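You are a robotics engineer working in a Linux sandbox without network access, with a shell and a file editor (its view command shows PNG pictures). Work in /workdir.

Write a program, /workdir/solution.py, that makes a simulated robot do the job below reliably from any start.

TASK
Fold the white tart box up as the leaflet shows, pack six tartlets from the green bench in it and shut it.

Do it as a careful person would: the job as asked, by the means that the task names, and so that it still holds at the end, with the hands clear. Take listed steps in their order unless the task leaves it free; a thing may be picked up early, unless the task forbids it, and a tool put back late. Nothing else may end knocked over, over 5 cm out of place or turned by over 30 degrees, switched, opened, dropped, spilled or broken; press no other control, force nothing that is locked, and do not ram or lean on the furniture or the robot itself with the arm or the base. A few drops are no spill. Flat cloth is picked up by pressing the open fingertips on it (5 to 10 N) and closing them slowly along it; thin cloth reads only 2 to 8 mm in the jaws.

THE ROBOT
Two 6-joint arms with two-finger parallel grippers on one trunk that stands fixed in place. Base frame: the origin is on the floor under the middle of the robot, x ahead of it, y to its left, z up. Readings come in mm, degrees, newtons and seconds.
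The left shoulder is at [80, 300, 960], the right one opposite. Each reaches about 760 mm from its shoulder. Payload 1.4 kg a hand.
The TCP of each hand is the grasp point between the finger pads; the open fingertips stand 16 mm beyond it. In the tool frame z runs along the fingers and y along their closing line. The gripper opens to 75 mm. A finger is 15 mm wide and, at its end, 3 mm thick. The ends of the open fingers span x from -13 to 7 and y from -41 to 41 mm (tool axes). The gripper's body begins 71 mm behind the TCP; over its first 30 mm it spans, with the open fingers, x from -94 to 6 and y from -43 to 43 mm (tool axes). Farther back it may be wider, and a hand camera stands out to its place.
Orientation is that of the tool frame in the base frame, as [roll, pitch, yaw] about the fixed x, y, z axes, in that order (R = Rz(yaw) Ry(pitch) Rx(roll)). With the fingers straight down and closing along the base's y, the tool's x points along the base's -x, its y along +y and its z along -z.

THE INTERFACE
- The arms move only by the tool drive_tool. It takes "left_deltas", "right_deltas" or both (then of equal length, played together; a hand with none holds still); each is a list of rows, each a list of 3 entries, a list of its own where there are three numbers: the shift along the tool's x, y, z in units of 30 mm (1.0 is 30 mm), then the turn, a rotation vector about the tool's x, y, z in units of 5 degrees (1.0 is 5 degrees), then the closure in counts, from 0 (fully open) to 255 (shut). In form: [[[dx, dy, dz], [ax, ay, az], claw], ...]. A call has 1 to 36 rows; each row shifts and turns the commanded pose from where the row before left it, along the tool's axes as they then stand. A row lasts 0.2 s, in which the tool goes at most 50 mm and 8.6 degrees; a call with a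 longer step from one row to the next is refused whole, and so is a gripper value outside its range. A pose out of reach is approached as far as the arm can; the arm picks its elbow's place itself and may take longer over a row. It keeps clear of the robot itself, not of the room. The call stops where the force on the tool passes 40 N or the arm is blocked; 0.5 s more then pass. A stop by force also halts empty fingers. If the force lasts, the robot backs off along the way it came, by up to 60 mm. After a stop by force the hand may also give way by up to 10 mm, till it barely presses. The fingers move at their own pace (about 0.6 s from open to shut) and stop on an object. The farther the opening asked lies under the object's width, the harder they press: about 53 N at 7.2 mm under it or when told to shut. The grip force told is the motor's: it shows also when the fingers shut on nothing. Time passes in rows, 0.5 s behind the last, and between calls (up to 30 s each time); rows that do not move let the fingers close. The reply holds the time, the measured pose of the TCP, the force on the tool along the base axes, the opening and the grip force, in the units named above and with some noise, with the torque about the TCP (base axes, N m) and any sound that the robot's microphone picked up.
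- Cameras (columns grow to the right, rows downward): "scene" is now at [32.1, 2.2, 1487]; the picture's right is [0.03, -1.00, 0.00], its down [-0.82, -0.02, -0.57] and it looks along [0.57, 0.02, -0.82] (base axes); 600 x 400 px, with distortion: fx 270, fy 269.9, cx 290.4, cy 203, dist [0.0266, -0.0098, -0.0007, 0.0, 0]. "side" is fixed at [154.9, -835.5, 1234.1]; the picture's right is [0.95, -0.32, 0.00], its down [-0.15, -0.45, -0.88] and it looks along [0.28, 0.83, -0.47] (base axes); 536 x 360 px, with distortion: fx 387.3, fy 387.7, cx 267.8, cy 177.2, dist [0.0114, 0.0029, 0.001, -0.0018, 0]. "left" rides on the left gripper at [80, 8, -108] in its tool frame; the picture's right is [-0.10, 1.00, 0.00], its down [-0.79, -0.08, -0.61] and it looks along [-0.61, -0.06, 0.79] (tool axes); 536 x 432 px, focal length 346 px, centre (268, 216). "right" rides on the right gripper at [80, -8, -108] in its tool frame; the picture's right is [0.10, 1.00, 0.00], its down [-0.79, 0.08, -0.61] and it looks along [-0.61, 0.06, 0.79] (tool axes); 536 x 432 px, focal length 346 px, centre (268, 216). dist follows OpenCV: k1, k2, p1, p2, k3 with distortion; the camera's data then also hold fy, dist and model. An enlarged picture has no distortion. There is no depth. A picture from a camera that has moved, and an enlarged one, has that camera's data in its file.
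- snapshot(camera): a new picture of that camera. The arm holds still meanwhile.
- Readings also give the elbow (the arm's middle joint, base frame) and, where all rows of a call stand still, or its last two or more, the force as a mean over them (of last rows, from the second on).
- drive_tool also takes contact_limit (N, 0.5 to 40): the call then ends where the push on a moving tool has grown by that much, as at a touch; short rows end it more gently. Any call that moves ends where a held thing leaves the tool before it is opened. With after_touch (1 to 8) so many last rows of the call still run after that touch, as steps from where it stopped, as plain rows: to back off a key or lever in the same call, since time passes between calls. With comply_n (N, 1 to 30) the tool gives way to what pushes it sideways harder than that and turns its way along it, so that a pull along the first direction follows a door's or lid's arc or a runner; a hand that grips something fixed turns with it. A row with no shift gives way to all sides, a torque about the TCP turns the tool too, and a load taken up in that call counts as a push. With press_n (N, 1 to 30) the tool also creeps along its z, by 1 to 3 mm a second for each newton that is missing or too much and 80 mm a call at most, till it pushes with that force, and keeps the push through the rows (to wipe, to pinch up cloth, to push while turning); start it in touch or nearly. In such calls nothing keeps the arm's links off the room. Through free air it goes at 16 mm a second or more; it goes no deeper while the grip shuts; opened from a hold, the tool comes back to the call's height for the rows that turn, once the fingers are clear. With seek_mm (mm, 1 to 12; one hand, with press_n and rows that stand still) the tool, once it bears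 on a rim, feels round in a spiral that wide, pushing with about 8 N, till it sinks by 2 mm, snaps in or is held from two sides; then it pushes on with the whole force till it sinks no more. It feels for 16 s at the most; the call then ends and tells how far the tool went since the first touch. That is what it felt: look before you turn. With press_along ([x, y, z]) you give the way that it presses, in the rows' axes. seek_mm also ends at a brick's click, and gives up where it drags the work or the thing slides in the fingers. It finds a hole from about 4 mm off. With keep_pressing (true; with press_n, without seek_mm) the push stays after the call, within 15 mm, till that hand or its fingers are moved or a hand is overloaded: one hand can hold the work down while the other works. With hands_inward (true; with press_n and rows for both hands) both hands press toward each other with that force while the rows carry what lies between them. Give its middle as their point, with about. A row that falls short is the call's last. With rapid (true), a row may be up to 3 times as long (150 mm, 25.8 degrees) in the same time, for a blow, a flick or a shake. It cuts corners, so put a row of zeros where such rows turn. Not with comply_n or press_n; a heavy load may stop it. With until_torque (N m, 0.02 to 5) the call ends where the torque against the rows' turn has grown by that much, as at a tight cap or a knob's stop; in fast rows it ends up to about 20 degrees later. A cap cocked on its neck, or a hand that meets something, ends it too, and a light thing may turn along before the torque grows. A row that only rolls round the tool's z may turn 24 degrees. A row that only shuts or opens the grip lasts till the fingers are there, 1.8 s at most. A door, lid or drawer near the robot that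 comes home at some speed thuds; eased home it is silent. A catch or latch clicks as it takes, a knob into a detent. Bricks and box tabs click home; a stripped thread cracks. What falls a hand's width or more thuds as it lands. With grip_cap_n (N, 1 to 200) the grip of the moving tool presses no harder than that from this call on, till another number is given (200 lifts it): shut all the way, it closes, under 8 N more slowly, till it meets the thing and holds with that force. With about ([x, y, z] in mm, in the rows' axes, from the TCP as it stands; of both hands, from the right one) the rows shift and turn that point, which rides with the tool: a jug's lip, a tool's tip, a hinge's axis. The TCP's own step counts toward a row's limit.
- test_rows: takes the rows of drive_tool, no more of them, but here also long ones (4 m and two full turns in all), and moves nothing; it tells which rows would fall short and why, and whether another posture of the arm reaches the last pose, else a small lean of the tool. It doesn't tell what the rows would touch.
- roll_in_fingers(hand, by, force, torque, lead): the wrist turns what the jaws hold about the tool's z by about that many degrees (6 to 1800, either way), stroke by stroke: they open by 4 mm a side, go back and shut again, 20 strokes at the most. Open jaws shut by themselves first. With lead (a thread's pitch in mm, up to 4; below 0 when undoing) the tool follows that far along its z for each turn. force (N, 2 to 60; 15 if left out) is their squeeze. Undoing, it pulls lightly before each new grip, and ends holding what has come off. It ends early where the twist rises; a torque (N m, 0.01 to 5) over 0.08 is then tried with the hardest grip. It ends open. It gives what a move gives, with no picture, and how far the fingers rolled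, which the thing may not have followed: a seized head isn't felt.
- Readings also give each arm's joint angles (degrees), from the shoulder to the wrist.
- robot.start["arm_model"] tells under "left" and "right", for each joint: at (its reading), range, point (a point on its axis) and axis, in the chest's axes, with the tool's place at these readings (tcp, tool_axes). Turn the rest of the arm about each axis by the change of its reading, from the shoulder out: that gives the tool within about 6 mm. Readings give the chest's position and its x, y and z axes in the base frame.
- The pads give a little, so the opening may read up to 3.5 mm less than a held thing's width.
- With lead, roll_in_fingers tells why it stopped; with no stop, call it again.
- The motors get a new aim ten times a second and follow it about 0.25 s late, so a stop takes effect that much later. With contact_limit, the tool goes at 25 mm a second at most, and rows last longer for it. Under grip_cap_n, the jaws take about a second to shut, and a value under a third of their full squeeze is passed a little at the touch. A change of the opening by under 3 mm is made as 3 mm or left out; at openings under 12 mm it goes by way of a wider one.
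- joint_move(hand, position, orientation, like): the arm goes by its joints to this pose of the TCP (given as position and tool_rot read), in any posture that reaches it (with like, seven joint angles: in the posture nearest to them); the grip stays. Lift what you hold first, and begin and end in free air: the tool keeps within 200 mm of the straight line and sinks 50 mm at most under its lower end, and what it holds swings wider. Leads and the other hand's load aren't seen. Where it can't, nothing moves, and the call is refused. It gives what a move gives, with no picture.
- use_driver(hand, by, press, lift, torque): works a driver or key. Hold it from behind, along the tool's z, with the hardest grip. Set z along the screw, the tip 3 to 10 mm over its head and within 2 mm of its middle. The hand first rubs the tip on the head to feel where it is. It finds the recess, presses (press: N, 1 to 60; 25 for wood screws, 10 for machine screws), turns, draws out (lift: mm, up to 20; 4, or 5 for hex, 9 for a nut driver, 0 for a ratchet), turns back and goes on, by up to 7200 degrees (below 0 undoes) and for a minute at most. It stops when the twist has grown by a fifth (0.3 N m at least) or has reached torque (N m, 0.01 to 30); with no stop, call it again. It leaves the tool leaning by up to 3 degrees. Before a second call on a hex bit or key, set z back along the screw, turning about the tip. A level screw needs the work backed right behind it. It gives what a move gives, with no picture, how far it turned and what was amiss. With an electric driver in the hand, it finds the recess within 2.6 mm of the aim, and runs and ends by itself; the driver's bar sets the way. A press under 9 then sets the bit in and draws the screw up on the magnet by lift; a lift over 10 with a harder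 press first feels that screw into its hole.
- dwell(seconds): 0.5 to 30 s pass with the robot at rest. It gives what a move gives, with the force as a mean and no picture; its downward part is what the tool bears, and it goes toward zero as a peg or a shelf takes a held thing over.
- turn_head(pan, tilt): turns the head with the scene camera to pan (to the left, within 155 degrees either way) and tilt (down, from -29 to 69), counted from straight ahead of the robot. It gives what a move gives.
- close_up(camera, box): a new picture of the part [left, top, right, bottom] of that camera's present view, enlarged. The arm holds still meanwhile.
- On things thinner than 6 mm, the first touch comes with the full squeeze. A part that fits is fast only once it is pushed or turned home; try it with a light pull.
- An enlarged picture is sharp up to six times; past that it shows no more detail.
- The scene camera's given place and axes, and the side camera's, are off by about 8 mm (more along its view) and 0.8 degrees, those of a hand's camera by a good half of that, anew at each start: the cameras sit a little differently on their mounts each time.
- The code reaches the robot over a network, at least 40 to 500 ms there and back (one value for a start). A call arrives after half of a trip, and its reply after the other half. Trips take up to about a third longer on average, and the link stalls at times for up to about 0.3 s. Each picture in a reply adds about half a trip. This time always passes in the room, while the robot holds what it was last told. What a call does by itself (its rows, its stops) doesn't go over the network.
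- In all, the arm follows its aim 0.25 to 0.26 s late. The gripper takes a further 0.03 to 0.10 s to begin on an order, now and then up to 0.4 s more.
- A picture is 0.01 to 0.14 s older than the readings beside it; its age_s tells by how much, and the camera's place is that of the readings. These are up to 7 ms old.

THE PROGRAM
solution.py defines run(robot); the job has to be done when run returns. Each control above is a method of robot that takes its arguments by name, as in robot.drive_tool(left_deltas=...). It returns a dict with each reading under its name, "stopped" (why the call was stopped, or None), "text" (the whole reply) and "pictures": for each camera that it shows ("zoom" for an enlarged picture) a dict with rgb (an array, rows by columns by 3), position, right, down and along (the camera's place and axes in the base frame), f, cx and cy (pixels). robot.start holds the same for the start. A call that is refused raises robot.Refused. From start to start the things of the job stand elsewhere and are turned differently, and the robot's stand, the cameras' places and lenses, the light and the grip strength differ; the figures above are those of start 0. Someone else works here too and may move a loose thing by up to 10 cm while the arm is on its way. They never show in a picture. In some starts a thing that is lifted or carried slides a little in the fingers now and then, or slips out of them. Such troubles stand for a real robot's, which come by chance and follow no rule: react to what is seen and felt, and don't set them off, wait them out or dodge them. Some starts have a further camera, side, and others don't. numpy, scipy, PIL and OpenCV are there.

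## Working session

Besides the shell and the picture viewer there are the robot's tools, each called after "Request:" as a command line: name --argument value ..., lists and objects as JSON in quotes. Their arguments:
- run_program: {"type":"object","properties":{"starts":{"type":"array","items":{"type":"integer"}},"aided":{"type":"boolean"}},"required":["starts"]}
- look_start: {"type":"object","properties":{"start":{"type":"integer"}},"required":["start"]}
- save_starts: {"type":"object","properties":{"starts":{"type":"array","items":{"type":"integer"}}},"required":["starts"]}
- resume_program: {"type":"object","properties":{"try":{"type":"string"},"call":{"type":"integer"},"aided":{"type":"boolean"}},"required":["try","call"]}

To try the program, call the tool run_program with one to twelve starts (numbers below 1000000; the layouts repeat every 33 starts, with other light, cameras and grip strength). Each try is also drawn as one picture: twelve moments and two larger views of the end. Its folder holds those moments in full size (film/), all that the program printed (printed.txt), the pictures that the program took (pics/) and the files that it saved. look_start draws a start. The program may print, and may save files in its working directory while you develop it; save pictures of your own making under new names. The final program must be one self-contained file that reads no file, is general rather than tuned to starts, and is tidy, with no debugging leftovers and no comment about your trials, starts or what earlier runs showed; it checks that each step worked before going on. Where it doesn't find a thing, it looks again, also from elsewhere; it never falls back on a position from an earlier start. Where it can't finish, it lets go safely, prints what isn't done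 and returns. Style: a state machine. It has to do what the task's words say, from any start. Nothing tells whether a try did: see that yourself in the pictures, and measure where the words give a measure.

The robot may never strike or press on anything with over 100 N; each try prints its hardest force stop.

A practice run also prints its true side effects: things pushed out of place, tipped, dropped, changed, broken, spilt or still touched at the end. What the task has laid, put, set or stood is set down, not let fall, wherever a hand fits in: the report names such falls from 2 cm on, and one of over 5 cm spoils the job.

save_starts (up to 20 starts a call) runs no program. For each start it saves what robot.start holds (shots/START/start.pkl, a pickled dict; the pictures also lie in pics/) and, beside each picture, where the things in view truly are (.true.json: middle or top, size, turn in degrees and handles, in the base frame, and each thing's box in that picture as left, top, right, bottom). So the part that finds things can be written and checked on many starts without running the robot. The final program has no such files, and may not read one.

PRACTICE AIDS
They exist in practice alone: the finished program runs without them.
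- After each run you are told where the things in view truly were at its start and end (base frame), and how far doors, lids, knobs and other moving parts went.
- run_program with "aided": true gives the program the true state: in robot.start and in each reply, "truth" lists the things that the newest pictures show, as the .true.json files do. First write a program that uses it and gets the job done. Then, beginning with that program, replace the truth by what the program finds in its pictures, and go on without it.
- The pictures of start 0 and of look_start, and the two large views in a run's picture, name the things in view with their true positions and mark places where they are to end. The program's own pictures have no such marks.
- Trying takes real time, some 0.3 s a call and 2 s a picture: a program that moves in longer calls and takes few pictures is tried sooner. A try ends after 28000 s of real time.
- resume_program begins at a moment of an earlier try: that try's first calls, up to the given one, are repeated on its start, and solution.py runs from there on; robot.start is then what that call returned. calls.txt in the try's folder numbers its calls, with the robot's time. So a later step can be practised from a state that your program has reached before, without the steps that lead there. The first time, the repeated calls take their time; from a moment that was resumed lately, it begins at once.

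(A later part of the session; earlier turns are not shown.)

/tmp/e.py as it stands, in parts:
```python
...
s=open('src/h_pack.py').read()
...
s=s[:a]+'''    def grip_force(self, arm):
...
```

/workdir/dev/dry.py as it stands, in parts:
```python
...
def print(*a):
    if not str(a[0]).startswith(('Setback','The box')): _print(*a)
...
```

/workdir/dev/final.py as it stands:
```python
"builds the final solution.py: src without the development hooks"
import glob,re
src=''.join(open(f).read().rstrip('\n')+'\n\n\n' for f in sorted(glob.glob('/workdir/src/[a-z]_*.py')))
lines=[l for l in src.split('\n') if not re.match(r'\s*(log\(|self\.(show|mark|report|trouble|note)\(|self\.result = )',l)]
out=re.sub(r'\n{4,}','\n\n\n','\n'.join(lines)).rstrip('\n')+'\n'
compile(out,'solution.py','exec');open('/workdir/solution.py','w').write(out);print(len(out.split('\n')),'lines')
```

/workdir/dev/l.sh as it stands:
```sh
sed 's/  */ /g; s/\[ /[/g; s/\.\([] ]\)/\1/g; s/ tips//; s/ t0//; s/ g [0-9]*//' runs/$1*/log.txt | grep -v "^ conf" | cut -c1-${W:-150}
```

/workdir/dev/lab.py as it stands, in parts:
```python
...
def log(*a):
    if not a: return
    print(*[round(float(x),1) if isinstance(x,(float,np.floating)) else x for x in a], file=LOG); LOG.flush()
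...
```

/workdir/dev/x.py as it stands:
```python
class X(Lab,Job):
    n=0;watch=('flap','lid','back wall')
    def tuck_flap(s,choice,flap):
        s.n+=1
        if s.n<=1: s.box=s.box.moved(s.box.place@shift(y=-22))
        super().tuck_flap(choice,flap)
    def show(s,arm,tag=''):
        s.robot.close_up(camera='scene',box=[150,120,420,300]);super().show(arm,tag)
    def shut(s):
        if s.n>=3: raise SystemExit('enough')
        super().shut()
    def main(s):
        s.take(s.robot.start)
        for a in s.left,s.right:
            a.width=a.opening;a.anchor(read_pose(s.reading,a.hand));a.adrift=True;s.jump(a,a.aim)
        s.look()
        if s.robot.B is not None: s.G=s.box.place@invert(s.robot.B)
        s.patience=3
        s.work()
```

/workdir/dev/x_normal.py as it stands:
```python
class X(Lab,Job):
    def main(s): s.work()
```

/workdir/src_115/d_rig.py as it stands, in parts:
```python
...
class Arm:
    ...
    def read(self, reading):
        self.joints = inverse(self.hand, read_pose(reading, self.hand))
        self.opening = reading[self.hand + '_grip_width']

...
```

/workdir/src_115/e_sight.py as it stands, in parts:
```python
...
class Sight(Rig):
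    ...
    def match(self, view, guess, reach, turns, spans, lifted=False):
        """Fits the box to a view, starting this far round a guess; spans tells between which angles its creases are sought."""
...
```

```bash
cd /workdir && W=170 sh dev/l.sh 122 | grep -v deeper| tail -50
```

```text
 look970 0.38 [402 -130] 172 e [0 -4 -0] fw=89(0) wt=82(0) iw=96(0) ns=89(0) nfe=90(0) fs=91(0) ffe=90(0) fbe=89(0)
shut (0, 12, 1)
 > over r [-3 42 70] [-3 81 32] err [-3 0 0] F [-1 2 6] w 54.7 box[403 -123] y172 f=68 l=61 bw=90
 look992 0.34 [404 -128] 172 e [0 -1 0] bw=90(90) l=64(61) f=66(68) ffe=90(0)
@992 lid t=1673/39
 > under l [1 -82 90] [1 -56 116] err [1 -5 0] F [10 -9 1] w 36.9 box[403 -123] y172 f=72 l=63 bw=90
 > tuck l [1 -88 54] [1 -67 75] err [-1 -2 -1] F [-1 -3 5] w 29.6 box[404 -127] y171 f=64 l=83 bw=86
 > turned l [0 -91 54] [-0 -67 71] err [-3 -2 -2] F [8 -7 3] w 29.6 box[405 -129] y171 f=59 l=85 bw=87
 > turned l [1 -93 56] [1 -66 70] err [-3 -2 -0] F [9 -9 3] w 29.6 box[405 -129] y171 f=56 l=86 bw=87
 > turned l [1 -103 59] [1 -67 67] err [-3 1 2] F [10 -8 3] w 36.5 box[405 -130] y171 f=52 l=86 bw=87
 > near l [2 -112 61] [1 -69 64] err [-3 6 4] F [-3 0 6] w 43.7 box[405 -130] y171 f=44 l=88 bw=87
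SETBACK the lid does not go down ['shut:2430', 'shut:2202', 'press_home:2165'] box[405 -130] y171 f=19 l=90 bw=87
 look1054 0.30 [404 -142] 171 e [-0 -0 -0] bw=50(50) l=54(53) f=44(41) ffe=90(0)
shut (0, 12, 1)
 > over r [2 55 88] [2 93 47] err [-11 -2 9] F [1 3 11] w 56.2 box[416 -126] y173 f=41 l=57 bw=76
 look1081 0.30 [417 -130] 172 e [0 -0 -1] bw=76(76) l=58(57) f=67(41) nbe=89(122) nw=92(87) ffe=90(0)
 look1084 0.30 [417 -130] 172 e [0 0 -1] bw=78(78) l=58(57) f=42(41) nbe=89(122) ffe=90(0)
 look1087 0.32 [417 -130] 172 e [0 0 -1] bw=80(81) l=60(59) f=41(41) nbe=89(118) ffe=90(0)
 look1090 0.30 [416 -130] 172 e [0 0 -1] bw=82(83) l=63(61) f=41(41) nbe=89(114) nw=93(88) ffe=90(0)
@1090 lid t=1771/197
 > under l [-2 -40 113] [-1 -14 139] err [-0 5 4] F [6 -5 1] w 36.9 box[415 -128] y173 f=41 l=87 bw=87
 > tuck l [-3 -56 57] [-2 -35 79] err [-0 1 3] F [3 -3 9] w 29.6 box[414 -128] y173 f=18 l=90 bw=87
 > turned l [-3 -55 57] [-2 -32 75] err [0 9 1] F [8 -2 5] w 29.6 box[414 -128] y173 f=17 l=90 bw=87
 > turned l [-2 -59 58] [-2 -33 72] err [0 7 2] F [7 -3 4] w 29.6 box[414 -128] y173 f=18 l=90 bw=87
 > turned l [1 -84 54] [2 -49 60] err [4 -5 -5] F [8 -5 1] w 35.7 box[414 -128] y173 f=31 l=87 bw=90
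 > near l [2 -96 57] [3 -52 59] err [5 -2 -0] F [-11 11 3] w 44.5 box[414 -128] y173 f=29 l=87 bw=90
SETBACK the lid does not go down ['shut:2430', 'shut:2202', 'press_home:2165'] box[414 -128] y173 f=15 l=88 bw=90
 look1159 0.29 [415 -138] 172 e [-1 -1 -1] bw=51(50) l=52(53) f=38(36) ffe=90(0) fw=93(89)
shut (0, 12, 1)
 > over r [2 55 88] [4 94 47] err [-12 1 9] F [-1 3 10] w 56.6 box[428 -123] y175 f=36 l=57 bw=75
 look1186 0.31 [427 -128] 174 e [-1 -0 -0] bw=76(75) l=58(57) f=35(36) ffe=90(0) fbe=89(118) fw=93(89)
 look1189 0.30 [427 -128] 174 e [-2 -0 -0] bw=78(78) l=58(58) f=34(36) ffe=90(0) fbe=89(117) fw=93(89)
 look1192 0.32 [427 -128] 174 e [-2 -1 -0] bw=81(80) l=59(59) f=34(36) ffe=90(0) fbe=89(116) fw=93(89)
 look1195 0.31 [427 -128] 174 e [-2 -1 -0] bw=85(84) l=61(61) f=34(36) ffe=90(0) fbe=89(112) fw=93(89)
@1195 lid t=1876/371
 > under l [2 -49 105] [2 -22 131] err [4 0 -2] F [9 -4 0] w 36.9 box[424 -127] y174 f=36 l=88 bw=87
 > tuck l [-1 -57 59] [-1 -36 80] err [1 3 4] F [-0 2 7] w 29.6 box[424 -127] y174 f=22 l=90 bw=87
 > turned l [-0 -59 58] [-0 -35 76] err [1 7 2] F [7 -2 4] w 29.6 box[424 -127] y174 f=21 l=90 bw=87
 > turned l [0 -64 58] [0 -37 72] err [2 3 2] F [9 -3 4] w 29.6 box[424 -127] y174 f=21 l=90 bw=88
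 > turned l [1 -79 56] [1 -45 63] err [3 -0 -2] F [9 -5 1] w 35.3 box[424 -127] y174 f=24 l=88 bw=89
 > near l [3 -96 55] [3 -52 57] err [4 -2 -2] F [-10 10 5] w 43.7 box[424 -127] y174 f=21 l=88 bw=89
SETBACK the lid does not go down ['shut:2430', 'shut:2202', 'press_home:2165'] box[424 -127] y174 f=14 l=88 bw=89
 look1264 0.30 [424 -136] 174 e [-1 -1 0] iw=95(104) bw=52(50) l=51(54) f=34(33) ffe=90(0)
FAILED SystemExit('enough') ['shut:2429']
```

```bash
cd /workdir && for d in runs/105* runs/111* runs/114* runs/117*; do if [ -f $d/log.txt ]; then python3 - $d <<'PY'
import sys,re
L=open(sys.argv[1]+'/log.txt').read().split('\n');o=[]
for l in L:
    m=re.match(r'\s*> (under|tuck) l tips \[(.*?)\].*?err \[(.*?)\] F \[(.*?)\].*box\[(.*?)\] y(\d+)',l)
    if m:
        I=lambda s:[int(float(x)) for x in s.split()]
        o.append(f"{m[1][:2]} {I(m[2])} e{I(m[3])} F{I(m[4])[1]} b{I(m[5])}")
    m=re.match(r'\s*look\d+ \S+ \[(.*?)\].* bw=(\d+)\((\d+)\) l=(\d+)\((\d+)\)',l)
    if m and int(m[2])>80: o.append(f"<{m[1].split()[1]} {m[2]}/{m[3]} {m[4]}/{m[5]}>")
if len(o)>1: print(sys.argv[1][9:],' '.join(o).replace(', ',' '))
PY
fi; done; grep -n "" runs/115_start137/calls.txt | sed -n '985,1030p' | cut -c1-140
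```

```text
start10 <-131. 90/90 63/61> un [0 -57 90] e[1 -2 -1] F-10 b[412 -133] tu [0 -62 56] e[1 2 2] F-2 b[412 -136] <-131. 87/88 96/94>
start12 <-137. 90/90 64/61> un [-1 -56 88] e[1 -1 -1] F-9 b[413 -137] tu [0 -60 56] e[5 2 1] F-2 b[411 -140] <-140. 87/87 95/93>
start13 <-142. 91/90 58/58> un [-4 -56 98] e[-2 -3 -2] F-10 b[414 -141] tu [3 -64 53] e[3 0 -1] F-1 b[414 -144] <-148. 89/88 92/93>
start3 <-149. 90/90 63/61> un [-5 -59 86] e[-1 -4 -3] F-10 b[404 -147] tu [-5 -64 56] e[-2 4 1] F-3 b[404 -154] <-154. 88/88 94/93>
start35 <-138. 91/91 58/58> un [0 -59 95] e[-1 -5 -4] F-9 b[439 -136] tu [1 -65 56] e[1 2 2] F-1 b[439 -141] <-144. 88/88 93/94>
start40 <-130. 91/90 60/59> un [2 -55 96] e[2 -1 0] F-8 b[403 -130] tu [2 -63 57] e[3 3 2] F-1 b[402 -135] <-134. 87/87 93/92>
start44 <-145. 90/90 62/60> un [-4 -58 91] e[-1 -4 -2] F-9 b[409 -147] tu [-2 -64 55] e[0 3 1] F-1 b[409 -153] <-141. 87/88 95/94>
start5 <-127. 89/90 63/59> un [0 -55 93] e[1 -2 -2] F-9 b[408 -126] tu [2 -61 55] e[3 2 1] F0 b[407 -129] <-130. 87/87 94/93>
start6 <-142. 89/91 63/60> un [-2 -55 93] e[-1 0 0] F-9 b[418 -139] tu [1 -63 56] e[3 3 1] F-1 b[417 -144] <-149. 90/88 93/94>
start9 <-142. 91/90 62/62> un [-2 -57 88] e[-1 -2 -2] F-10 b[397 -142] tu [-3 -59 56] e[-5 3 2] F-2 b[398 -144] <-141. 85/88 95/93>
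start21 <-133. 88/90 67/62> un [-7 -58 86] e[-7 -2 0] F-10 b[397 -134] tu [-2 -63 53] e[2 1 -1] F-3 b[394 -138] <-139. 87/88 96/94>
start22 <-135. 89/90 63/59> un [-3 -55 93] e[-1 -2 -1] F-8 b[412 -140] tu [-5 -62 55] e[-3 2 1] F-2 b[412 -145] <-140. 88/88 94/94>
start23 <-139. 90/90 61/59> un [-1 -55 94] e[1 -2 -2] F-10 b[399 -138] tu [1 -57 56] e[6 5 2] F-3 b[397 -141] <-134. 87/88 95/94>
start24 <-161. 91/90 64/62> un [-3 -63 82] e[-1 -6 -6] F-10 b[410 -165] tu [-1 -64 56] e[1 2 2] F-3 b[410 -170] <-165. 87/88 94/93>
start25 <-122. 90/90 60/58> un [-3 -55 99] e[-3 -2 0] F-9 b[443 -127] tu [-1 -63 56] e[2 4 2] F-2 b[441 -133] <-129. 88/87 92/92>
start26 <-141. 92/90 61/61> un [1 -59 88] e[1 -4 -4] F-10 b[395 -141] tu [0 -65 54] e[-2 1 0] F-4 b[397 -146] <-145. 88/87 92/92>
start27 <-134. 89/90 66/61> <-134. 89/90 66/62> un [-2 -58 85] e[1 -4 -2] F-11 b[389 -126] tu [-7 -57 57] e[-2 3 2] F0 b[388 -129] <-134. 87/88 96/93>
start28 <-132. 89/90 65/61> un [-3 -57 89] e[-1 -2 1] F-11 b[399 -133] tu [-2 -60 57] e[4 4 2] F-3 b[396 -137] <-135. 88/88 95/94>
start30 <-134. 89/91 66/63> un [0 -60 81] e[2 -4 -5] F-9 b[410 -128] tu [-1 -58 57] e[0 4 2] F0 b[411 -131] <-137. 88/88 95/94>
start31 <-136. 90/90 62/60> un [-2 -57 90] e[-1 -3 -3] F-8 b[414 -135] tu [-2 -60 56] e[-1 3 1] F-1 b[414 -138] <-138. 86/88 97/95>
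start29 <-138. 89/91 66/62> un [1 -58 84] e[0 -3 -2] F-9 b[396 -136] tu [0 -59 56] e[2 4 2] F-3 b[395 -140] <-141. 88/88 94/93>
start137 <-130. 89/90 63/60> un [-1 -59 88] e[0 -4 -4] F-9 b[402 -125] tu [0 -62 56] e[1 3 2] F-3 b[402 -130] <-133. 86/88 96/93>
985:985 1668.5 s drive_tool
986:986 1669.6 s drive_tool
987:987 1670.8 s drive_tool
988:988 1671.0 s close_up
989:989 1672.8 s test_rows
990:990 1674.3 s drive_tool
991:991 1675.3 s drive_tool
992:992 1676.6 s drive_tool
993:993 1677.9 s drive_tool
994:994 1678.9 s drive_tool
995:995 1680.0 s drive_tool
996:996 1681.0 s drive_tool
997:997 1682.1 s drive_tool
998:998 1683.2 s drive_tool
999:999 1684.2 s drive_tool
1000:1000 1685.3 s drive_tool
1001:1001 1686.4 s drive_tool
1002:1002 1687.9 s drive_tool
1003:1003 1688.1 s test_rows
1004:1004 1689.0 s drive_tool
1005:1005 1689.1 s test_rows
1006:1006 1690.0 s drive_tool
1007:1007 1690.1 s test_rows
1008:1008 1691.0 s drive_tool
1009:1009 1691.1 s test_rows
1010:1010 1692.0 s drive_tool
1011:1011 1692.1 s test_rows
1012:1012 1693.1 s drive_tool
1013:1013 1693.3 s test_rows
1014:1014 1694.1 s drive_tool
1015:1015 1694.3 s test_rows
1016:1016 1695.2 s drive_tool
1017:1017 1695.3 s test_rows
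1018:1018 1696.4 s drive_tool
1019:1019 1696.5 s test_rows
1020:1020 1697.6 s drive_tool
1021:1021 1697.7 s test_rows
1022:1022 1698.8 s drive_tool
1023:1023 1698.9 s test_rows
1024:1024 1700.0 s drive_tool
1025:1025 1701.7 s drive_tool
1026:1026 1702.9 s drive_tool
1027:1027 1705.0 s drive_tool
1028:1028 1706.3 s drive_tool
1029:1029 1706.5 s test_rows
1030:1030 1708.9 s drive_tool
```

```bash
cd /workdir && cp dev/x_normal.py dev/x.py && python3 dev/final.py && cp solution.py dev/final_123.py && rm -rf src_123 && cp -r src src_123 && grep -nE "log\(|self\.(show|mark|report|trouble|note)\(|open\(|pickle|truth|TODO|start [0-9]|trial" solution.py | head; python3 -m pyflakes solution.py 2>&1 | head; sed -n 1,40p solution.py
```

```text
2299 lines
368:        self.colour = np.log(colour)
1129:                trials = [box.bent({name: angle}) for angle in angles]
1131:                    slope = sum(max(trials, key=lambda trial: view.agreement(trial)[0]).angles[part] for part in LID[:2])
1132:                    trials += [box.bent({'lid': angle, 'back wall': slope - angle}) for angle in angles if abs(slope - angle - 48) < 50]
1133:                box = max(trials, key=lambda trial: view.agreement(trial)[0] - abs(trial.angles[name] - guess.angles[name]) / 60)
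python3.13: No module named pyflakes
import re
from collections import namedtuple
from contextlib import suppress
from copy import copy
from functools import partial
from itertools import islice

import cv2
import numpy as np
from scipy.ndimage import maximum_filter1d, median_filter, minimum_filter1d
from scipy.optimize import least_squares
from scipy.spatial import cKDTree
from scipy.spatial.distance import cdist
from scipy.spatial.transform import Rotation

# ------------------------------------------------------------------ poses (mm, degrees)

UP = np.array([0., 0., 1.])


def unit(v):
    v = np.asarray(v, float)
    return v / np.sqrt(v @ v)


def cross(a, b):
    return np.array([a[1] * b[2] - a[2] * b[1], a[2] * b[0] - a[0] * b[2], a[0] * b[1] - a[1] * b[0]])


def cos(deg):
    return np.cos(np.radians(deg))


def sin(deg):
    return np.sin(np.radians(deg))


def bearing(v):
    return np.degrees(np.arctan2(v[1], v[0]))
```

Request:
run_program --starts '[152,200,203,206,209,212,215,221,224,227,230,231]'

```text
start 152: the program ran to its end; ended at 2005 s after 1139 calls; force stops 0; side effects: none; picture: runs/123_start152/film.png
truly, at the start (base frame, mm): white tart box middle [458.0, -296.0, 751.0], turned -178.0 degrees; tartlet middle [408.0, -56.0, 760.0], turned -93.0 degrees; white tart box inside top [458.0, -298.0, 753.0], turned -178.0 degrees; tartlet middle [490.0, 55.0, 760.0], turned 30.0 degrees; tartlet middle [698.0, 8.0, 760.0], turned 101.0 degrees; tartlet middle [614.0, -30.0, 760.0], turned 68.0 degrees; tartlet middle [402.0, 28.0, 760.0], turned -18.0 degrees; tartlet middle [480.0, -27.0, 760.0], turned -6.0 degrees; white tart box right front ear middle [327.0, -195.0, 751.0], turned to -0.0 degrees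 (shut 90.0, open 0.0); blue cooling block middle [325.0, 645.0, 785.0], turned 0.0 degrees; white tart box right side middle [330.0, -300.0, 751.0], turned to 0.0 degrees (shut 90.0, open 0.0); white tart box wall top middle [455.0, -165.0, 751.0], turned to -0.0 degrees (shut 90.0, open 0.0); white tart box front wall middle [455.0, -192.0, 751.0], turned to -0.0 degrees (shut 90.0, open 0.0); white tart box inner wall middle [454.0, -137.0, 751.0], turned to -0.0 degrees (shut 90.0, open 0.0); white tart box right back ear middle [333.0, -403.0, 751.0], turned to 0.0 degrees (shut 90.0, open 0.0); white tart box back wall middle [461.0, -400.0, 751.0], turned to -0.0 degrees (shut 90.0, open 0.0)
truly, at the end (base frame, mm): white tart box middle [411.0, -137.0, 751.0], turned 172.0 degrees; tartlet middle [465.0, -176.0, 763.0], turned -17.0 degrees; white tart box inside top [410.0, -139.0, 753.0], turned 172.0 degrees; tartlet middle [359.0, -104.0, 763.0], turned 42.0 degrees; tartlet middle [350.0, -158.0, 763.0], turned -154.0 degrees; tartlet middle [471.0, -123.0, 763.0], turned 64.0 degrees; tartlet middle [408.0, -171.0, 763.0], turned 127.0 degrees; tartlet middle [418.0, -114.0, 763.0], turned 20.0 degrees; blue cooling block middle [325.0, 645.0, 785.0], turned 0.0 degrees; white tart box right back ear middle [324.0, -202.0, 776.0], turned to 89.4 degrees (shut 90.0, open 0.0); white carrier base middle [120.0, 750.0, 805.0], turned 0.0 degrees; white tart box back wall middle [399.0, -217.0, 776.0], turned to 87.4 degrees (shut 90.0, open 0.0); green top plate middle [325.0, 795.0, 760.0], turned 0.0 degrees; white tart box left back ear middle [475.0, -224.0, 776.0], turned to 89.4 degrees (shut 90.0, open 0.0); white tart box right lid wing middle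 [312.0, -127.0, 782.0], turned to 90.8 degrees (shut 90.0, open 0.0); white tart box lid middle [410.0, -144.0, 800.0], turned to 92.6 degrees (shut 90.0, open 0.0)
truly, parts that move: white tart box right front ear turns from 90 (shut) to 0 (open) degrees: -0 at the start, -2.9 to 149.4 on the way, 89.6 at the end; white tart box right side turns from 90 (shut) to 0 (open) degrees: 0 at the start, 0 to 136.5 on the way, 89.3 at the end; white tart box wall top turns from 90 (shut) to 0 (open) degrees: -0 at the start, -0.5 to 82.2 on the way, 73.5 at the end; white tart box front wall turns from 90 (shut) to 0 (open) degrees: -0 at the start, -0.7 to 90.6 on the way, 89.7 at the end; white tart box inner wall turns from 90 (shut) to 0 (open) degrees: -0 at the start, -0 to 126.8 on the way, 105.3 at the end; white tart box right back ear turns from 90 (shut) to 0 (open) degrees: 0 at the start, -3 to 155.3 on the way, 89.4 at the end; white tart box back wall turns from 90 (shut) to 0 (open) degrees: -0 at the start, -0.3 to 90.6 on the way, 87.4 at the end; white tart box right lid wing turns from 90 (shut) to 0 (open) degrees: 0 at the start, 0 to 153.9 on the way, 90.8 at the end
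Setback in folding the wings: a row fell short
The box is folded, packed and shut.

start 200: the program ran to its end; ended at 1688 s after 955 calls; force stops 0; side effects: none; picture: runs/123_start200/film.png
truly, at the start (base frame, mm): white tart box middle [498.0, -97.0, 751.0], turned 155.0 degrees; tartlet middle [509.0, 169.0, 760.0], turned 8.0 degrees; white tart box inside top [498.0, -98.0, 753.0], turned 155.0 degrees; tartlet middle [633.0, 124.0, 760.0], turned 95.0 degrees; tartlet middle [434.0, 290.0, 760.0], turned -71.0 degrees; tartlet middle [429.0, 132.0, 760.0], turned -114.0 degrees; tartlet middle [674.0, 217.0, 760.0], turned 90.0 degrees; tartlet middle [524.0, 272.0, 760.0], turned 36.0 degrees; white tart box right side middle [382.0, -43.0, 751.0], turned to 0.0 degrees (shut 90.0, open 0.0); white tart box right back ear middle [338.0, -137.0, 751.0], turned to 0.0 degrees (shut 90.0, open 0.0); white tart box right front ear middle [426.0, 52.0, 751.0], turned to -0.0 degrees (shut 90.0, open 0.0); white tart box right lid wing middle [305.0, -234.0, 751.0], turned to 0.0 degrees (shut 90.0, open 0.0); white tart box back wall middle [455.0, -191.0, 751.0], turned to -0.0 degrees (shut 90.0, open 0.0); white tart box front wall middle [542.0, -3.0, 751.0], turned to -0.0 degrees (shut 90.0, open 0.0); white tart box lid middle [413.0, -280.0, 751.0], turned to -0.0 degrees (shut 90.0, open 0.0); white tart box inner wall middle [565.0, 47.0, 751.0], turned to -0.0 degrees (shut 90.0, open 0.0)
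truly, at the end (base frame, mm): white tart box middle [432.0, -131.0, 751.0], turned 175.0 degrees; tartlet middle [491.0, -108.0, 763.0], turned -161.0 degrees; white tart box inside top [432.0, -133.0, 753.0], turned 175.0 degrees; tartlet middle [376.0, -100.0, 763.0], turned -77.0 degrees; tartlet middle [374.0, -153.0, 763.0], turned -164.0 degrees; tartlet middle [486.0, -166.0, 763.0], turned 102.0 degrees; tartlet middle [436.0, -104.0, 763.0], turned -48.0 degrees; tartlet middle [434.0, -162.0, 763.0], turned 2.0 degrees; forked post middle [420.0, -680.0, 793.0], turned -90.0 degrees; white tart box right back ear middle [350.0, -201.0, 776.0], turned to 89.4 degrees (shut 90.0, open 0.0); forked post middle [420.0, -750.0, 793.0], turned -90.0 degrees; white tart box back wall middle [426.0, -211.0, 776.0], turned to 87.4 degrees (shut 90.0, open 0.0); apple ring middle [523.0, -656.0, 760.0], turned -90.0 degrees; white tart box right lid wing middle [334.0, -127.0, 783.0], turned to 91.8 degrees (shut 90.0, open 0.0); white tart box left back ear middle [502.0, -213.0, 776.0], turned to 89.4 degrees (shut 90.0, open 0.0); white tart box right side middle [329.0, -123.0, 776.0], turned to 90.1 degrees (shut 90.0, open 0.0)
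truly, parts that move: white tart box right side turns from 90 (shut) to 0 (open) degrees: 0 at the start, 0 to 137.2 on the way, 90.1 at the end; white tart box right back ear turns from 90 (shut) to 0 (open) degrees: 0 at the start, -3.9 to 155.1 on the way, 89.4 at the end; white tart box right front ear turns from 90 (shut) to 0 (open) degrees: -0 at the start, -3.8 to 149.3 on the way, 89.6 at the end; white tart box right lid wing turns from 90 (shut) to 0 (open) degrees: 0 at the start, -0.4 to 154.1 on the way, 91.8 at the end; white tart box back wall turns from 90 (shut) to 0 (open) degrees: -0 at the start, -1.4 to 90.6 on the way, 87.4 at the end; white tart box front wall turns from 90 (shut) to 0 (open) degrees: -0 at the start, -3 to 90.8 on the way, 89.6 at the end; white tart box lid turns from 90 (shut) to 0 (open) degrees: -0 at the start, -2.8 to 91.9 on the way, 91.9 at the end; white tart box inner wall turns from 90 (shut) to 0 (open) degrees: -0 at the start, -0 to 126.9 on the way, 103.3 at the end
The box is folded, packed and shut.

start 203: the program ran to its end; ended at 1666 s after 1056 calls; force stops 0; side effects: none; picture: runs/123_start203/film.png
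truly, at the start (base frame, mm): white tart box middle [403.0, -221.0, 751.0], turned -167.0 degrees; tartlet middle [299.0, 14.0, 760.0], turned -63.0 degrees; white tart box inside top [404.0, -222.0, 753.0], turned -167.0 degrees; tartlet middle [409.0, 150.0, 760.0], turned 35.0 degrees; tartlet middle [420.0, 21.0, 760.0], turned -13.0 degrees; tartlet middle [513.0, 25.0, 760.0], turned 80.0 degrees; tartlet middle [320.0, 112.0, 760.0], turned -67.0 degrees; tartlet middle [596.0, 35.0, 760.0], turned 140.0 degrees; white tart box right front ear middle [255.0, -146.0, 751.0], turned to -0.0 degrees (shut 90.0, open 0.0); white tart box front wall middle [381.0, -119.0, 751.0], turned to -0.0 degrees (shut 90.0, open 0.0); white tart box wall top middle [374.0, -92.0, 751.0], turned to -0.0 degrees (shut 90.0, open 0.0); white tart box inner wall middle [369.0, -65.0, 751.0], turned to -0.0 degrees (shut 90.0, open 0.0); white tart box right side middle [278.0, -249.0, 751.0], turned to 0.0 degrees (shut 90.0, open 0.0); white tart box left front ear middle [506.0, -90.0, 751.0], turned to -0.0 degrees (shut 90.0, open 0.0); white tart box right back ear middle [300.0, -349.0, 751.0], turned to 0.0 degrees (shut 90.0, open 0.0); white tart box back wall middle [426.0, -322.0, 751.0], turned to -0.0 degrees (shut 90.0, open 0.0)
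truly, at the end (base frame, mm): white tart box middle [408.0, -121.0, 751.0], turned 172.0 degrees; tartlet middle [411.0, -93.0, 763.0], turned 170.0 degrees; white tart box inside top [408.0, -123.0, 753.0], turned 172.0 degrees; tartlet middle [468.0, -102.0, 763.0], turned 114.0 degrees; tartlet middle [347.0, -141.0, 763.0], turned -81.0 degrees; tartlet middle [404.0, -152.0, 763.0], turned -84.0 degrees; tartlet middle [459.0, -159.0, 763.0], turned -45.0 degrees; tartlet middle [357.0, -86.0, 763.0], turned -47.0 degrees; blue cooling block middle [275.0, 695.0, 785.0], turned 0.0 degrees; white tart box right back ear middle [321.0, -186.0, 776.0], turned to 89.4 degrees (shut 90.0, open 0.0); white tart box back wall middle [397.0, -201.0, 776.0], turned to 87.5 degrees (shut 90.0, open 0.0); forked post middle [320.0, -830.0, 793.0], turned -90.0 degrees; white tart box left back ear middle [472.0, -207.0, 775.0], turned to 89.5 degrees (shut 90.0, open 0.0); white carrier base middle [70.0, 800.0, 805.0], turned 0.0 degrees; green top plate middle [275.0, 845.0, 760.0], turned 0.0 degrees; apple ring middle [423.0, -805.0, 760.0], turned -90.0 degrees
truly, parts that move: white tart box right front ear turns from 90 (shut) to 0 (open) degrees: -0 at the start, -13.5 to 149.9 on the way, 89.6 at the end; white tart box front wall turns from 90 (shut) to 0 (open) degrees: -0 at the start, -0.6 to 90.7 on the way, 89.6 at the end; white tart box wall top turns from 90 (shut) to 0 (open) degrees: -0 at the start, -0.8 to 80.8 on the way, 75.5 at the end; white tart box inner wall turns from 90 (shut) to 0 (open) degrees: -0 at the start, -0 to 127.3 on the way, 103.4 at the end; white tart box right side turns from 90 (shut) to 0 (open) degrees: 0 at the start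, 0 to 142.5 on the way, 89.3 at the end; white tart box left front ear turns from 90 (shut) to 0 (open) degrees: -0 at the start, -32.3 to 148.6 on the way, 89.6 at the end; white tart box right back ear turns from 90 (shut) to 0 (open) degrees: 0 at the start, -13.8 to 154.8 on the way, 89.4 at the end; white tart box back wall turns from 90 (shut) to 0 (open) degrees: -0 at the start, -1.1 to 90.6 on the way, 87.5 at the end
The box is folded, packed and shut.

start 206: the program ran to its end; ended at 1594 s after 914 calls; force stops 0; side effects: none; picture: runs/123_start206/film.png
truly, at the start (base frame, mm): white tart box middle [431.0, -85.0, 751.0], turned -175.0 degrees; tartlet middle [410.0, 164.0, 760.0], turned -93.0 degrees; white tart box inside top [432.0, -87.0, 753.0], turned -175.0 degrees; tartlet middle [369.0, 243.0, 760.0], turned -29.0 degrees; tartlet middle [496.0, 162.0, 760.0], turned -4.0 degrees; tartlet middle [609.0, 134.0, 760.0], turned 52.0 degrees; tartlet middle [622.0, 251.0, 760.0], turned 101.0 degrees; tartlet middle [453.0, 249.0, 760.0], turned 42.0 degrees; white tart box right front ear middle [294.0, 8.0, 751.0], turned to -0.0 degrees (shut 90.0, open 0.0); white tart box right side middle [303.0, -96.0, 751.0], turned to 0.0 degrees (shut 90.0, open 0.0); white tart box front wall middle [422.0, 18.0, 751.0], turned to -0.0 degrees (shut 90.0, open 0.0); white tart box right back ear middle [312.0, -199.0, 751.0], turned to 0.0 degrees (shut 90.0, open 0.0); white tart box wall top middle [420.0, 46.0, 751.0], turned to -0.0 degrees (shut 90.0, open 0.0); white tart box inner wall middle [417.0, 73.0, 751.0], turned to -0.0 degrees (shut 90.0, open 0.0); white tart box back wall middle [441.0, -188.0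, 751.0], turned to -0.0 degrees (shut 90.0, open 0.0); white tart box right lid wing middle [332.0, -300.0, 751.0], turned to 0.0 degrees (shut 90.0, open 0.0)
truly, at the end (base frame, mm): white tart box middle [420.0, -136.0, 751.0], turned 170.0 degrees; tartlet middle [480.0, -122.0, 763.0], turned -148.0 degrees; white tart box inside top [419.0, -138.0, 753.0], turned 170.0 degrees; tartlet middle [366.0, -99.0, 763.0], turned -127.0 degrees; tartlet middle [359.0, -157.0, 763.0], turned -100.0 degrees; tartlet middle [472.0, -175.0, 763.0], turned 57.0 degrees; tartlet middle [421.0, -109.0, 763.0], turned 64.0 degrees; tartlet middle [413.0, -167.0, 763.0], turned 5.0 degrees; forked post middle [370.0, -680.0, 793.0], turned -90.0 degrees; forked post middle [370.0, -750.0, 793.0], turned -90.0 degrees; apple ring middle [473.0, -656.0, 760.0], turned -90.0 degrees; white tart box right back ear middle [331.0, -197.0, 776.0], turned to 89.4 degrees (shut 90.0, open 0.0); white tart box back wall middle [406.0, -215.0, 776.0], turned to 87.4 degrees (shut 90.0, open 0.0); white tart box left back ear middle [481.0, -224.0, 776.0], turned to 89.5 degrees (shut 90.0, open 0.0); small blue board middle [517.0, -700.0, 753.0], turned -90.0 degrees; apple ring middle [562.0, -656.0, 760.0], turned -90.0 degrees
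truly, parts that move: white tart box right front ear turns from 90 (shut) to 0 (open) degrees: -0 at the start, -5.1 to 149.6 on the way, 89.6 at the end; white tart box right side turns from 90 (shut) to 0 (open) degrees: 0 at the start, 0 to 138 on the way, 89.3 at the end; white tart box front wall turns from 90 (shut) to 0 (open) degrees: -0 at the start, -2 to 90.7 on the way, 89.6 at the end; white tart box right back ear turns from 90 (shut) to 0 (open) degrees: 0 at the start, -5.3 to 153.8 on the way, 89.4 at the end; white tart box wall top turns from 90 (shut) to 0 (open) degrees: -0 at the start, -0.2 to 82.3 on the way, 77.8 at the end; white tart box inner wall turns from 90 (shut) to 0 (open) degrees: -0 at the start, -0 to 127.1 on the way, 101.2 at the end; white tart box back wall turns from 90 (shut) to 0 (open) degrees: -0 at the start, -1.1 to 90.6 on the way, 87.4 at the end; white tart box right lid wing turns from 90 (shut) to 0 (open) degrees: 0 at the start, 0 to 155 on the way, 90.5 at the end
Setback in folding the near front ear: the box is not where it was
The box is folded, packed and shut.

start 209: the program ran to its end; ended at 1697 s after 1067 calls; force stops 0; side effects: none; picture: runs/123_start209/film.png
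truly, at the start (base frame, mm): white tart box middle [450.0, -313.0, 751.0], turned -172.0 degrees; tartlet middle [486.0, -63.0, 760.0], turned 9.0 degrees; white tart box inside top [450.0, -315.0, 753.0], turned -172.0 degrees; tartlet middle [562.0, 69.0, 760.0], turned 85.0 degrees; tartlet middle [466.0, 38.0, 760.0], turned 14.0 degrees; tartlet middle [371.0, 61.0, 760.0], turned -33.0 degrees; tartlet middle [584.0, -56.0, 760.0], turned 99.0 degrees; tartlet middle [402.0, -58.0, 760.0], turned -98.0 degrees; white tart box right front ear middle [308.0, -227.0, 751.0], turned to -0.0 degrees (shut 90.0, open 0.0); white tart box right side middle [322.0, -331.0, 751.0], turned to 0.0 degrees (shut 90.0, open 0.0); white tart box front wall middle [435.0, -210.0, 751.0], turned to -0.0 degrees (shut 90.0, open 0.0); white tart box wall top middle [432.0, -183.0, 751.0], turned to -0.0 degrees (shut 90.0, open 0.0); white tart box inner wall middle [428.0, -156.0, 751.0], turned to -0.0 degrees (shut 90.0, open 0.0); blue cooling block middle [325.0, 645.0, 785.0], turned 0.0 degrees; white tart box right back ear middle [337.0, -433.0, 751.0], turned to 0.0 degrees (shut 90.0, open 0.0); white tart box back wall middle [464.0, -416.0, 751.0], turned to -0.0 degrees (shut 90.0, open 0.0)
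truly, at the end (base frame, mm): white tart box middle [405.0, -153.0, 751.0], turned 174.0 degrees; tartlet middle [351.0, -122.0, 763.0], turned 64.0 degrees; white tart box inside top [404.0, -154.0, 753.0], turned 174.0 degrees; tartlet middle [409.0, -126.0, 763.0], turned 153.0 degrees; tartlet middle [346.0, -179.0, 763.0], turned -91.0 degrees; tartlet middle [407.0, -187.0, 763.0], turned -6.0 degrees; tartlet middle [459.0, -191.0, 763.0], turned 23.0 degrees; tartlet middle [463.0, -136.0, 763.0], turned 61.0 degrees; blue cooling block middle [325.0, 645.0, 785.0], turned 0.0 degrees; white tart box right back ear middle [320.0, -220.0, 776.0], turned to 89.4 degrees (shut 90.0, open 0.0); white tart box back wall middle [396.0, -232.0, 776.0], turned to 87.4 degrees (shut 90.0, open 0.0); white carrier base middle [120.0, 750.0, 805.0], turned 0.0 degrees; green top plate middle [325.0, 795.0, 760.0], turned 0.0 degrees; white tart box left back ear middle [472.0, -237.0, 775.0], turned to 89.5 degrees (shut 90.0, open 0.0); white tart box right lid wing middle [306.0, -146.0, 782.0], turned to 92.4 degrees (shut 90.0, open 0.0); white tart box lid middle [404.0, -160.0, 801.0], turned to 92.5 degrees (shut 90.0, open 0.0)
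truly, parts that move: white tart box right front ear turns from 90 (shut) to 0 (open) degrees: -0 at the start, -10.9 to 150.2 on the way, 89.6 at the end; white tart box right side turns from 90 (shut) to 0 (open) degrees: 0 at the start, 0 to 141.3 on the way, 89 at the end; white tart box front wall turns from 90 (shut) to 0 (open) degrees: -0 at the start, -1.2 to 90.7 on the way, 89.6 at the end; white tart box wall top turns from 90 (shut) to 0 (open) degrees: -0 at the start, -0.5 to 81.3 on the way, 76.3 at the end; white tart box inner wall turns from 90 (shut) to 0 (open) degrees: -0 at the start, -0 to 125.9 on the way, 102.6 at the end; white tart box right back ear turns from 90 (shut) to 0 (open) degrees: 0 at the start, -10.7 to 154 on the way, 89.4 at the end; white tart box back wall turns from 90 (shut) to 0 (open) degrees: -0 at the start, -0.2 to 90.6 on the way, 87.4 at the end; white tart box right lid wing turns from 90 (shut) to 0 (open) degrees: 0 at the start, 0 to 155.5 on the way, 92.4 at the end
Setback in folding the near back ear: a row fell short
The box is folded, packed and shut.

start 212: the program ran to its end; ended at 1579 s after 964 calls; force stops 0; side effects: none; picture: runs/123_start212/film.png
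truly, at the start (base frame, mm): white tart box middle [346.0, -171.0, 751.0], turned 150.0 degrees; tartlet middle [390.0, 75.0, 760.0], turned -10.0 degrees; white tart box inside top [346.0, -173.0, 753.0], turned 150.0 degrees; tartlet middle [476.0, 140.0, 760.0], turned 94.0 degrees; tartlet middle [295.0, 68.0, 760.0], turned -92.0 degrees; tartlet middle [560.0, 89.0, 760.0], turned 62.0 degrees; tartlet middle [375.0, 153.0, 760.0], turned 41.0 degrees; tartlet middle [290.0, 192.0, 760.0], turned -80.0 degrees; white tart box right side middle [235.0, -107.0, 751.0], turned to 0.0 degrees (shut 90.0, open 0.0); white tart box front wall middle [398.0, -81.0, 751.0], turned to -0.0 degrees (shut 90.0, open 0.0); white tart box right front ear middle [287.0, -16.0, 751.0], turned to -0.0 degrees (shut 90.0, open 0.0); white tart box wall top middle [412.0, -57.0, 751.0], turned to -0.0 degrees (shut 90.0, open 0.0); white tart box inner wall middle [425.0, -33.0, 751.0], turned to -0.0 degrees (shut 90.0, open 0.0); white tart box back wall middle [295.0, -261.0, 751.0], turned to -0.0 degrees (shut 90.0, open 0.0); white tart box right back ear middle [184.0, -197.0, 751.0], turned to 0.0 degrees (shut 90.0, open 0.0); white tart box left side middle [458.0, -235.0, 751.0], turned to 0.0 degrees (shut 90.0, open 0.0)
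truly, at the end (base frame, mm): white tart box middle [402.0, -139.0, 751.0], turned 175.0 degrees; tartlet middle [455.0, -175.0, 763.0], turned -21.0 degrees; white tart box inside top [402.0, -141.0, 753.0], turned 175.0 degrees; tartlet middle [348.0, -106.0, 763.0], turned -79.0 degrees; tartlet middle [461.0, -120.0, 763.0], turned -73.0 degrees; tartlet middle [343.0, -166.0, 763.0], turned -28.0 degrees; tartlet middle [402.0, -113.0, 763.0], turned 116.0 degrees; tartlet middle [401.0, -171.0, 763.0], turned -57.0 degrees; blue cooling block middle [225.0, 745.0, 785.0], turned 0.0 degrees; white tart box right back ear middle [318.0, -208.0, 776.0], turned to 89.4 degrees (shut 90.0, open 0.0); forked post middle [270.0, -780.0, 793.0], turned -90.0 degrees; white tart box back wall middle [394.0, -219.0, 776.0], turned to 87.5 degrees (shut 90.0, open 0.0); apple ring middle [373.0, -756.0, 760.0], turned -90.0 degrees; white tart box left back ear middle [470.0, -222.0, 775.0], turned to 89.5 degrees (shut 90.0, open 0.0); white tart box right lid wing middle [302.0, -134.0, 780.0], turned to 89.9 degrees (shut 90.0, open 0.0); white tart box right side middle [298.0, -129.0, 776.0], turned to 89.5 degrees (shut 90.0, open 0.0)
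truly, parts that move: white tart box right side turns from 90 (shut) to 0 (open) degrees: 0 at the start, 0 to 141.8 on the way, 89.5 at the end; white tart box front wall turns from 90 (shut) to 0 (open) degrees: -0 at the start, -3.3 to 90.7 on the way, 89.6 at the end; white tart box right front ear turns from 90 (shut) to 0 (open) degrees: -0 at the start, -12.1 to 149.8 on the way, 89.6 at the end; white tart box wall top turns from 90 (shut) to 0 (open) degrees: -0 at the start, -0.4 to 85.2 on the way, 76.3 at the end; white tart box inner wall turns from 90 (shut) to 0 (open) degrees: -0 at the start, -0 to 126.3 on the way, 102.6 at the end; white tart box back wall turns from 90 (shut) to 0 (open) degrees: -0 at the start, -0.4 to 90.6 on the way, 87.5 at the end; white tart box right back ear turns from 90 (shut) to 0 (open) degrees: 0 at the start, -12.3 to 154.5 on the way, 89.4 at the end; white tart box left side turns from 90 (shut) to 0 (open) degrees: 0 at the start, 0 to 148.2 on the way, 91.5 at the end
The box is folded, packed and shut.

start 215: the program ran to its end; ended at 1557 s after 961 calls; force stops 1, the hardest at 173 N; side effects: none; picture: runs/123_start215/film.png
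truly, at the start (base frame, mm): white tart box middle [402.0, -122.0, 751.0], turned -174.0 degrees; tartlet middle [440.0, 127.0, 760.0], turned 2.0 degrees; white tart box inside top [403.0, -123.0, 753.0], turned -174.0 degrees; tartlet middle [440.0, 205.0, 760.0], turned 30.0 degrees; tartlet middle [548.0, 113.0, 760.0], turned 61.0 degrees; tartlet middle [354.0, 240.0, 760.0], turned -36.0 degrees; tartlet middle [327.0, 125.0, 760.0], turned -84.0 degrees; tartlet middle [552.0, 233.0, 760.0], turned 138.0 degrees; white tart box right front ear middle [263.0, -32.0, 751.0], turned to -0.0 degrees (shut 90.0, open 0.0); white tart box right side middle [274.0, -136.0, 751.0], turned to 0.0 degrees (shut 90.0, open 0.0); white tart box front wall middle [391.0, -18.0, 751.0], turned to -0.0 degrees (shut 90.0, open 0.0); white tart box wall top middle [388.0, 9.0, 751.0], turned to -0.0 degrees (shut 90.0, open 0.0); white tart box inner wall middle [385.0, 36.0, 751.0], turned to -0.0 degrees (shut 90.0, open 0.0); white tart box right back ear middle [286.0, -238.0, 751.0], turned to 0.0 degrees (shut 90.0, open 0.0); white tart box back wall middle [414.0, -225.0, 751.0], turned to -0.0 degrees (shut 90.0, open 0.0); white tart box left front ear middle [518.0, -3.0, 751.0], turned to -0.0 degrees (shut 90.0, open 0.0)
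truly, at the end (base frame, mm): white tart box middle [395.0, -135.0, 751.0], turned 175.0 degrees; tartlet middle [452.0, -171.0, 763.0], turned -106.0 degrees; white tart box inside top [395.0, -137.0, 753.0], turned 175.0 degrees; tartlet middle [339.0, -102.0, 763.0], turned 21.0 degrees; tartlet middle [336.0, -158.0, 763.0], turned -122.0 degrees; tartlet middle [454.0, -117.0, 763.0], turned 43.0 degrees; tartlet middle [398.0, -102.0, 763.0], turned 90.0 degrees; tartlet middle [394.0, -168.0, 763.0], turned 12.0 degrees; forked post middle [320.0, -730.0, 793.0], turned -90.0 degrees; white tart box right back ear middle [312.0, -204.0, 776.0], turned to 89.4 degrees (shut 90.0, open 0.0); apple ring middle [423.0, -706.0, 760.0], turned -90.0 degrees; white tart box back wall middle [387.0, -215.0, 776.0], turned to 87.5 degrees (shut 90.0, open 0.0); blue cooling block middle [275.0, 795.0, 785.0], turned 0.0 degrees; forked post middle [320.0, -800.0, 793.0], turned -90.0 degrees; white tart box left back ear middle [464.0, -218.0, 776.0], turned to 89.5 degrees (shut 90.0, open 0.0); white tart box right lid wing middle [296.0, -131.0, 779.0], turned to 92.1 degrees (shut 90.0, open 0.0)
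truly, parts that move: white tart box right front ear turns from 90 (shut) to 0 (open) degrees: -0 at the start, -3.9 to 150 on the way, 89.6 at the end; white tart box right side turns from 90 (shut) to 0 (open) degrees: 0 at the start, 0 to 137.2 on the way, 89.8 at the end; white tart box front wall turns from 90 (shut) to 0 (open) degrees: -0 at the start, -0.5 to 90.7 on the way, 89.5 at the end; white tart box wall top turns from 90 (shut) to 0 (open) degrees: -0 at the start, -0.1 to 84.6 on the way, 79.4 at the end; white tart box inner wall turns from 90 (shut) to 0 (open) degrees: -0 at the start, -0 to 126.7 on the way, 99.6 at the end; white tart box right back ear turns from 90 (shut) to 0 (open) degrees: 0 at the start, -4.1 to 154.2 on the way, 89.4 at the end; white tart box back wall turns from 90 (shut) to 0 (open) degrees: -0 at the start, -1.1 to 90.6 on the way, 87.5 at the end; white tart box left front ear turns from 90 (shut) to 0 (open) degrees: -0 at the start, -21.6 to 149.4 on the way, 89.6 at the end
Setback in locking the front wall: stopped in row 7 (right hand): the force on the tool passed its limit at 173 N (the readings are from after the stop); the commanded pose is now the measured one
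The box is folded, packed and shut.

start 221: the program ran to its end; ended at 1956 s after 1093 calls; force stops 0; side effects: none; picture: runs/123_start221/film.png
truly, at the start (base frame, mm): white tart box middle [460.0, -276.0, 751.0], turned 159.0 degrees; tartlet middle [367.0, -27.0, 760.0], turned -78.0 degrees; white tart box inside top [460.0, -278.0, 753.0], turned 159.0 degrees; tartlet middle [656.0, 30.0, 760.0], turned 52.0 degrees; tartlet middle [488.0, 136.0, 760.0], turned 32.0 degrees; tartlet middle [577.0, 144.0, 760.0], turned 115.0 degrees; tartlet middle [468.0, 28.0, 760.0], turned -1.0 degrees; tartlet middle [407.0, 137.0, 760.0], turned -72.0 degrees; white tart box right side middle [340.0, -229.0, 751.0], turned to 0.0 degrees (shut 90.0, open 0.0); white tart box right front ear middle [379.0, -131.0, 751.0], turned to -0.0 degrees (shut 90.0, open 0.0); white tart box right back ear middle [303.0, -325.0, 751.0], turned to 0.0 degrees (shut 90.0, open 0.0); white tart box front wall middle [498.0, -179.0, 751.0], turned to -0.0 degrees (shut 90.0, open 0.0); white tart box back wall middle [423.0, -373.0, 751.0], turned to -0.0 degrees (shut 90.0, open 0.0); white tart box wall top middle [508.0, -153.0, 751.0], turned to -0.0 degrees (shut 90.0, open 0.0); white tart box inner wall middle [518.0, -128.0, 751.0], turned to -0.0 degrees (shut 90.0, open 0.0); white tart box right lid wing middle [275.0, -424.0, 751.0], turned to 0.0 degrees (shut 90.0, open 0.0)
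truly, at the end (base frame, mm): white tart box middle [403.0, -131.0, 751.0], turned 176.0 degrees; tartlet middle [462.0, -110.0, 763.0], turned 35.0 degrees; white tart box inside top [403.0, -132.0, 753.0], turned 176.0 degrees; tartlet middle [459.0, -167.0, 763.0], turned -41.0 degrees; tartlet middle [348.0, -97.0, 763.0], turned -41.0 degrees; tartlet middle [347.0, -156.0, 763.0], turned -44.0 degrees; tartlet middle [408.0, -100.0, 763.0], turned 141.0 degrees; tartlet middle [406.0, -164.0, 763.0], turned -16.0 degrees; blue cooling block middle [325.0, 695.0, 785.0], turned 0.0 degrees; white tart box right back ear middle [322.0, -202.0, 776.0], turned to 89.4 degrees (shut 90.0, open 0.0); white tart box back wall middle [398.0, -211.0, 776.0], turned to 87.5 degrees (shut 90.0, open 0.0); white carrier base middle [120.0, 800.0, 805.0], turned 0.0 degrees; forked post middle [370.0, -830.0, 793.0], turned -90.0 degrees; white tart box left back ear middle [474.0, -212.0, 775.0], turned to 89.5 degrees (shut 90.0, open 0.0); white tart box right lid wing middle [304.0, -129.0, 780.0], turned to 91.4 degrees (shut 90.0, open 0.0); white tart box right side middle [299.0, -124.0, 776.0], turned to 89.5 degrees (shut 90.0, open 0.0)
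truly, parts that move: white tart box right side turns from 90 (shut) to 0 (open) degrees: 0 at the start, 0 to 133.7 on the way, 89.5 at the end; white tart box right front ear turns from 90 (shut) to 0 (open) degrees: -0 at the start, -0.2 to 148.8 on the way, 89.6 at the end; white tart box right back ear turns from 90 (shut) to 0 (open) degrees: 0 at the start, 0 to 154.7 on the way, 89.4 at the end; white tart box front wall turns from 90 (shut) to 0 (open) degrees: -0 at the start, -0.2 to 90.6 on the way, 89.6 at the end; white tart box back wall turns from 90 (shut) to 0 (open) degrees: -0 at the start, -1 to 90.6 on the way, 87.5 at the end; white tart box wall top turns from 90 (shut) to 0 (open) degrees: -0 at the start, -0.2 to 81.8 on the way, 76.5 at the end; white tart box inner wall turns from 90 (shut) to 0 (open) degrees: -0 at the start, -0 to 126.8 on the way, 102.4 at the end; white tart box right lid wing turns from 90 (shut) to 0 (open) degrees: 0 at the start, 0 to 153.8 on the way, 91.4 at the end
The box is folded, packed and shut.

start 224: the program ran to its end; ended at 1519 s after 967 calls; force stops 0; side effects: none; picture: runs/123_start224/film.png
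truly, at the start (base frame, mm): white tart box middle [460.0, -141.0, 751.0], turned -171.0 degrees; tartlet middle [468.0, 122.0, 760.0], turned -25.0 degrees; white tart box inside top [460.0, -142.0, 753.0], turned -171.0 degrees; tartlet middle [378.0, 117.0, 760.0], turned -94.0 degrees; tartlet middle [672.0, 151.0, 760.0], turned 135.0 degrees; tartlet middle [351.0, 194.0, 760.0], turned -44.0 degrees; tartlet middle [579.0, 88.0, 760.0], turned 72.0 degrees; tartlet middle [478.0, 209.0, 760.0], turned -4.0 degrees; white tart box right front ear middle [317.0, -56.0, 751.0], turned to -0.0 degrees (shut 90.0, open 0.0); white tart box right side middle [333.0, -160.0, 751.0], turned to 0.0 degrees (shut 90.0, open 0.0); white tart box front wall middle [444.0, -38.0, 751.0], turned to -0.0 degrees (shut 90.0, open 0.0); white tart box wall top middle [440.0, -10.0, 751.0], turned to -0.0 degrees (shut 90.0, open 0.0); white tart box inner wall middle [436.0, 17.0, 751.0], turned to -0.0 degrees (shut 90.0, open 0.0); white tart box right back ear middle [348.0, -262.0, 751.0], turned to 0.0 degrees (shut 90.0, open 0.0); white tart box back wall middle [475.0, -243.0, 751.0], turned to -0.0 degrees (shut 90.0, open 0.0); white tart box left front ear middle [571.0, -17.0, 751.0], turned to -0.0 degrees (shut 90.0, open 0.0)
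truly, at the end (base frame, mm): white tart box middle [396.0, -144.0, 751.0], turned 176.0 degrees; tartlet middle [453.0, -179.0, 763.0], turned -150.0 degrees; white tart box inside top [396.0, -145.0, 753.0], turned 176.0 degrees; tartlet middle [340.0, -109.0, 763.0], turned -20.0 degrees; tartlet middle [341.0, -171.0, 763.0], turned -26.0 degrees; tartlet middle [457.0, -121.0, 763.0], turned -85.0 degrees; tartlet middle [402.0, -115.0, 763.0], turned 19.0 degrees; tartlet middle [399.0, -174.0, 763.0], turned 55.0 degrees; forked post middle [370.0, -730.0, 793.0], turned -90.0 degrees; white tart box right back ear middle [315.0, -214.0, 775.0], turned to 89.5 degrees (shut 90.0, open 0.0); white tart box back wall middle [391.0, -224.0, 776.0], turned to 87.4 degrees (shut 90.0, open 0.0); blue cooling block middle [325.0, 795.0, 785.0], turned 0.0 degrees; apple ring middle [473.0, -706.0, 760.0], turned -90.0 degrees; forked post middle [370.0, -800.0, 793.0], turned -90.0 degrees; white tart box left back ear middle [467.0, -225.0, 776.0], turned to 89.4 degrees (shut 90.0, open 0.0); white tart box right lid wing middle [297.0, -141.0, 782.0], turned to 91.7 degrees (shut 90.0, open 0.0)
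truly, parts that move: white tart box right front ear turns from 90 (shut) to 0 (open) degrees: -0 at the start, -0.1 to 149.5 on the way, 89.6 at the end; white tart box right side turns from 90 (shut) to 0 (open) degrees: 0 at the start, 0 to 132.4 on the way, 91.5 at the end; white tart box front wall turns from 90 (shut) to 0 (open) degrees: -0 at the start, -1.7 to 90.6 on the way, 89.5 at the end; white tart box wall top turns from 90 (shut) to 0 (open) degrees: -0 at the start, -1.1 to 86.2 on the way, 80.7 at the end; white tart box inner wall turns from 90 (shut) to 0 (open) degrees: -0 at the start, -0 to 126.7 on the way, 98.3 at the end; white tart box right back ear turns from 90 (shut) to 0 (open) degrees: 0 at the start, -0.8 to 155 on the way, 89.5 at the end; white tart box back wall turns from 90 (shut) to 0 (open) degrees: -0 at the start, -1.1 to 90.6 on the way, 87.4 at the end; white tart box left front ear turns from 90 (shut) to 0 (open) degrees: -0 at the start, -16 to 148.9 on the way, 89.6 at the end
The box is folded, packed and shut.

start 227: the program ran to its end; ended at 1723 s after 1073 calls; force stops 0; side effects: none; picture: runs/123_start227/film.png
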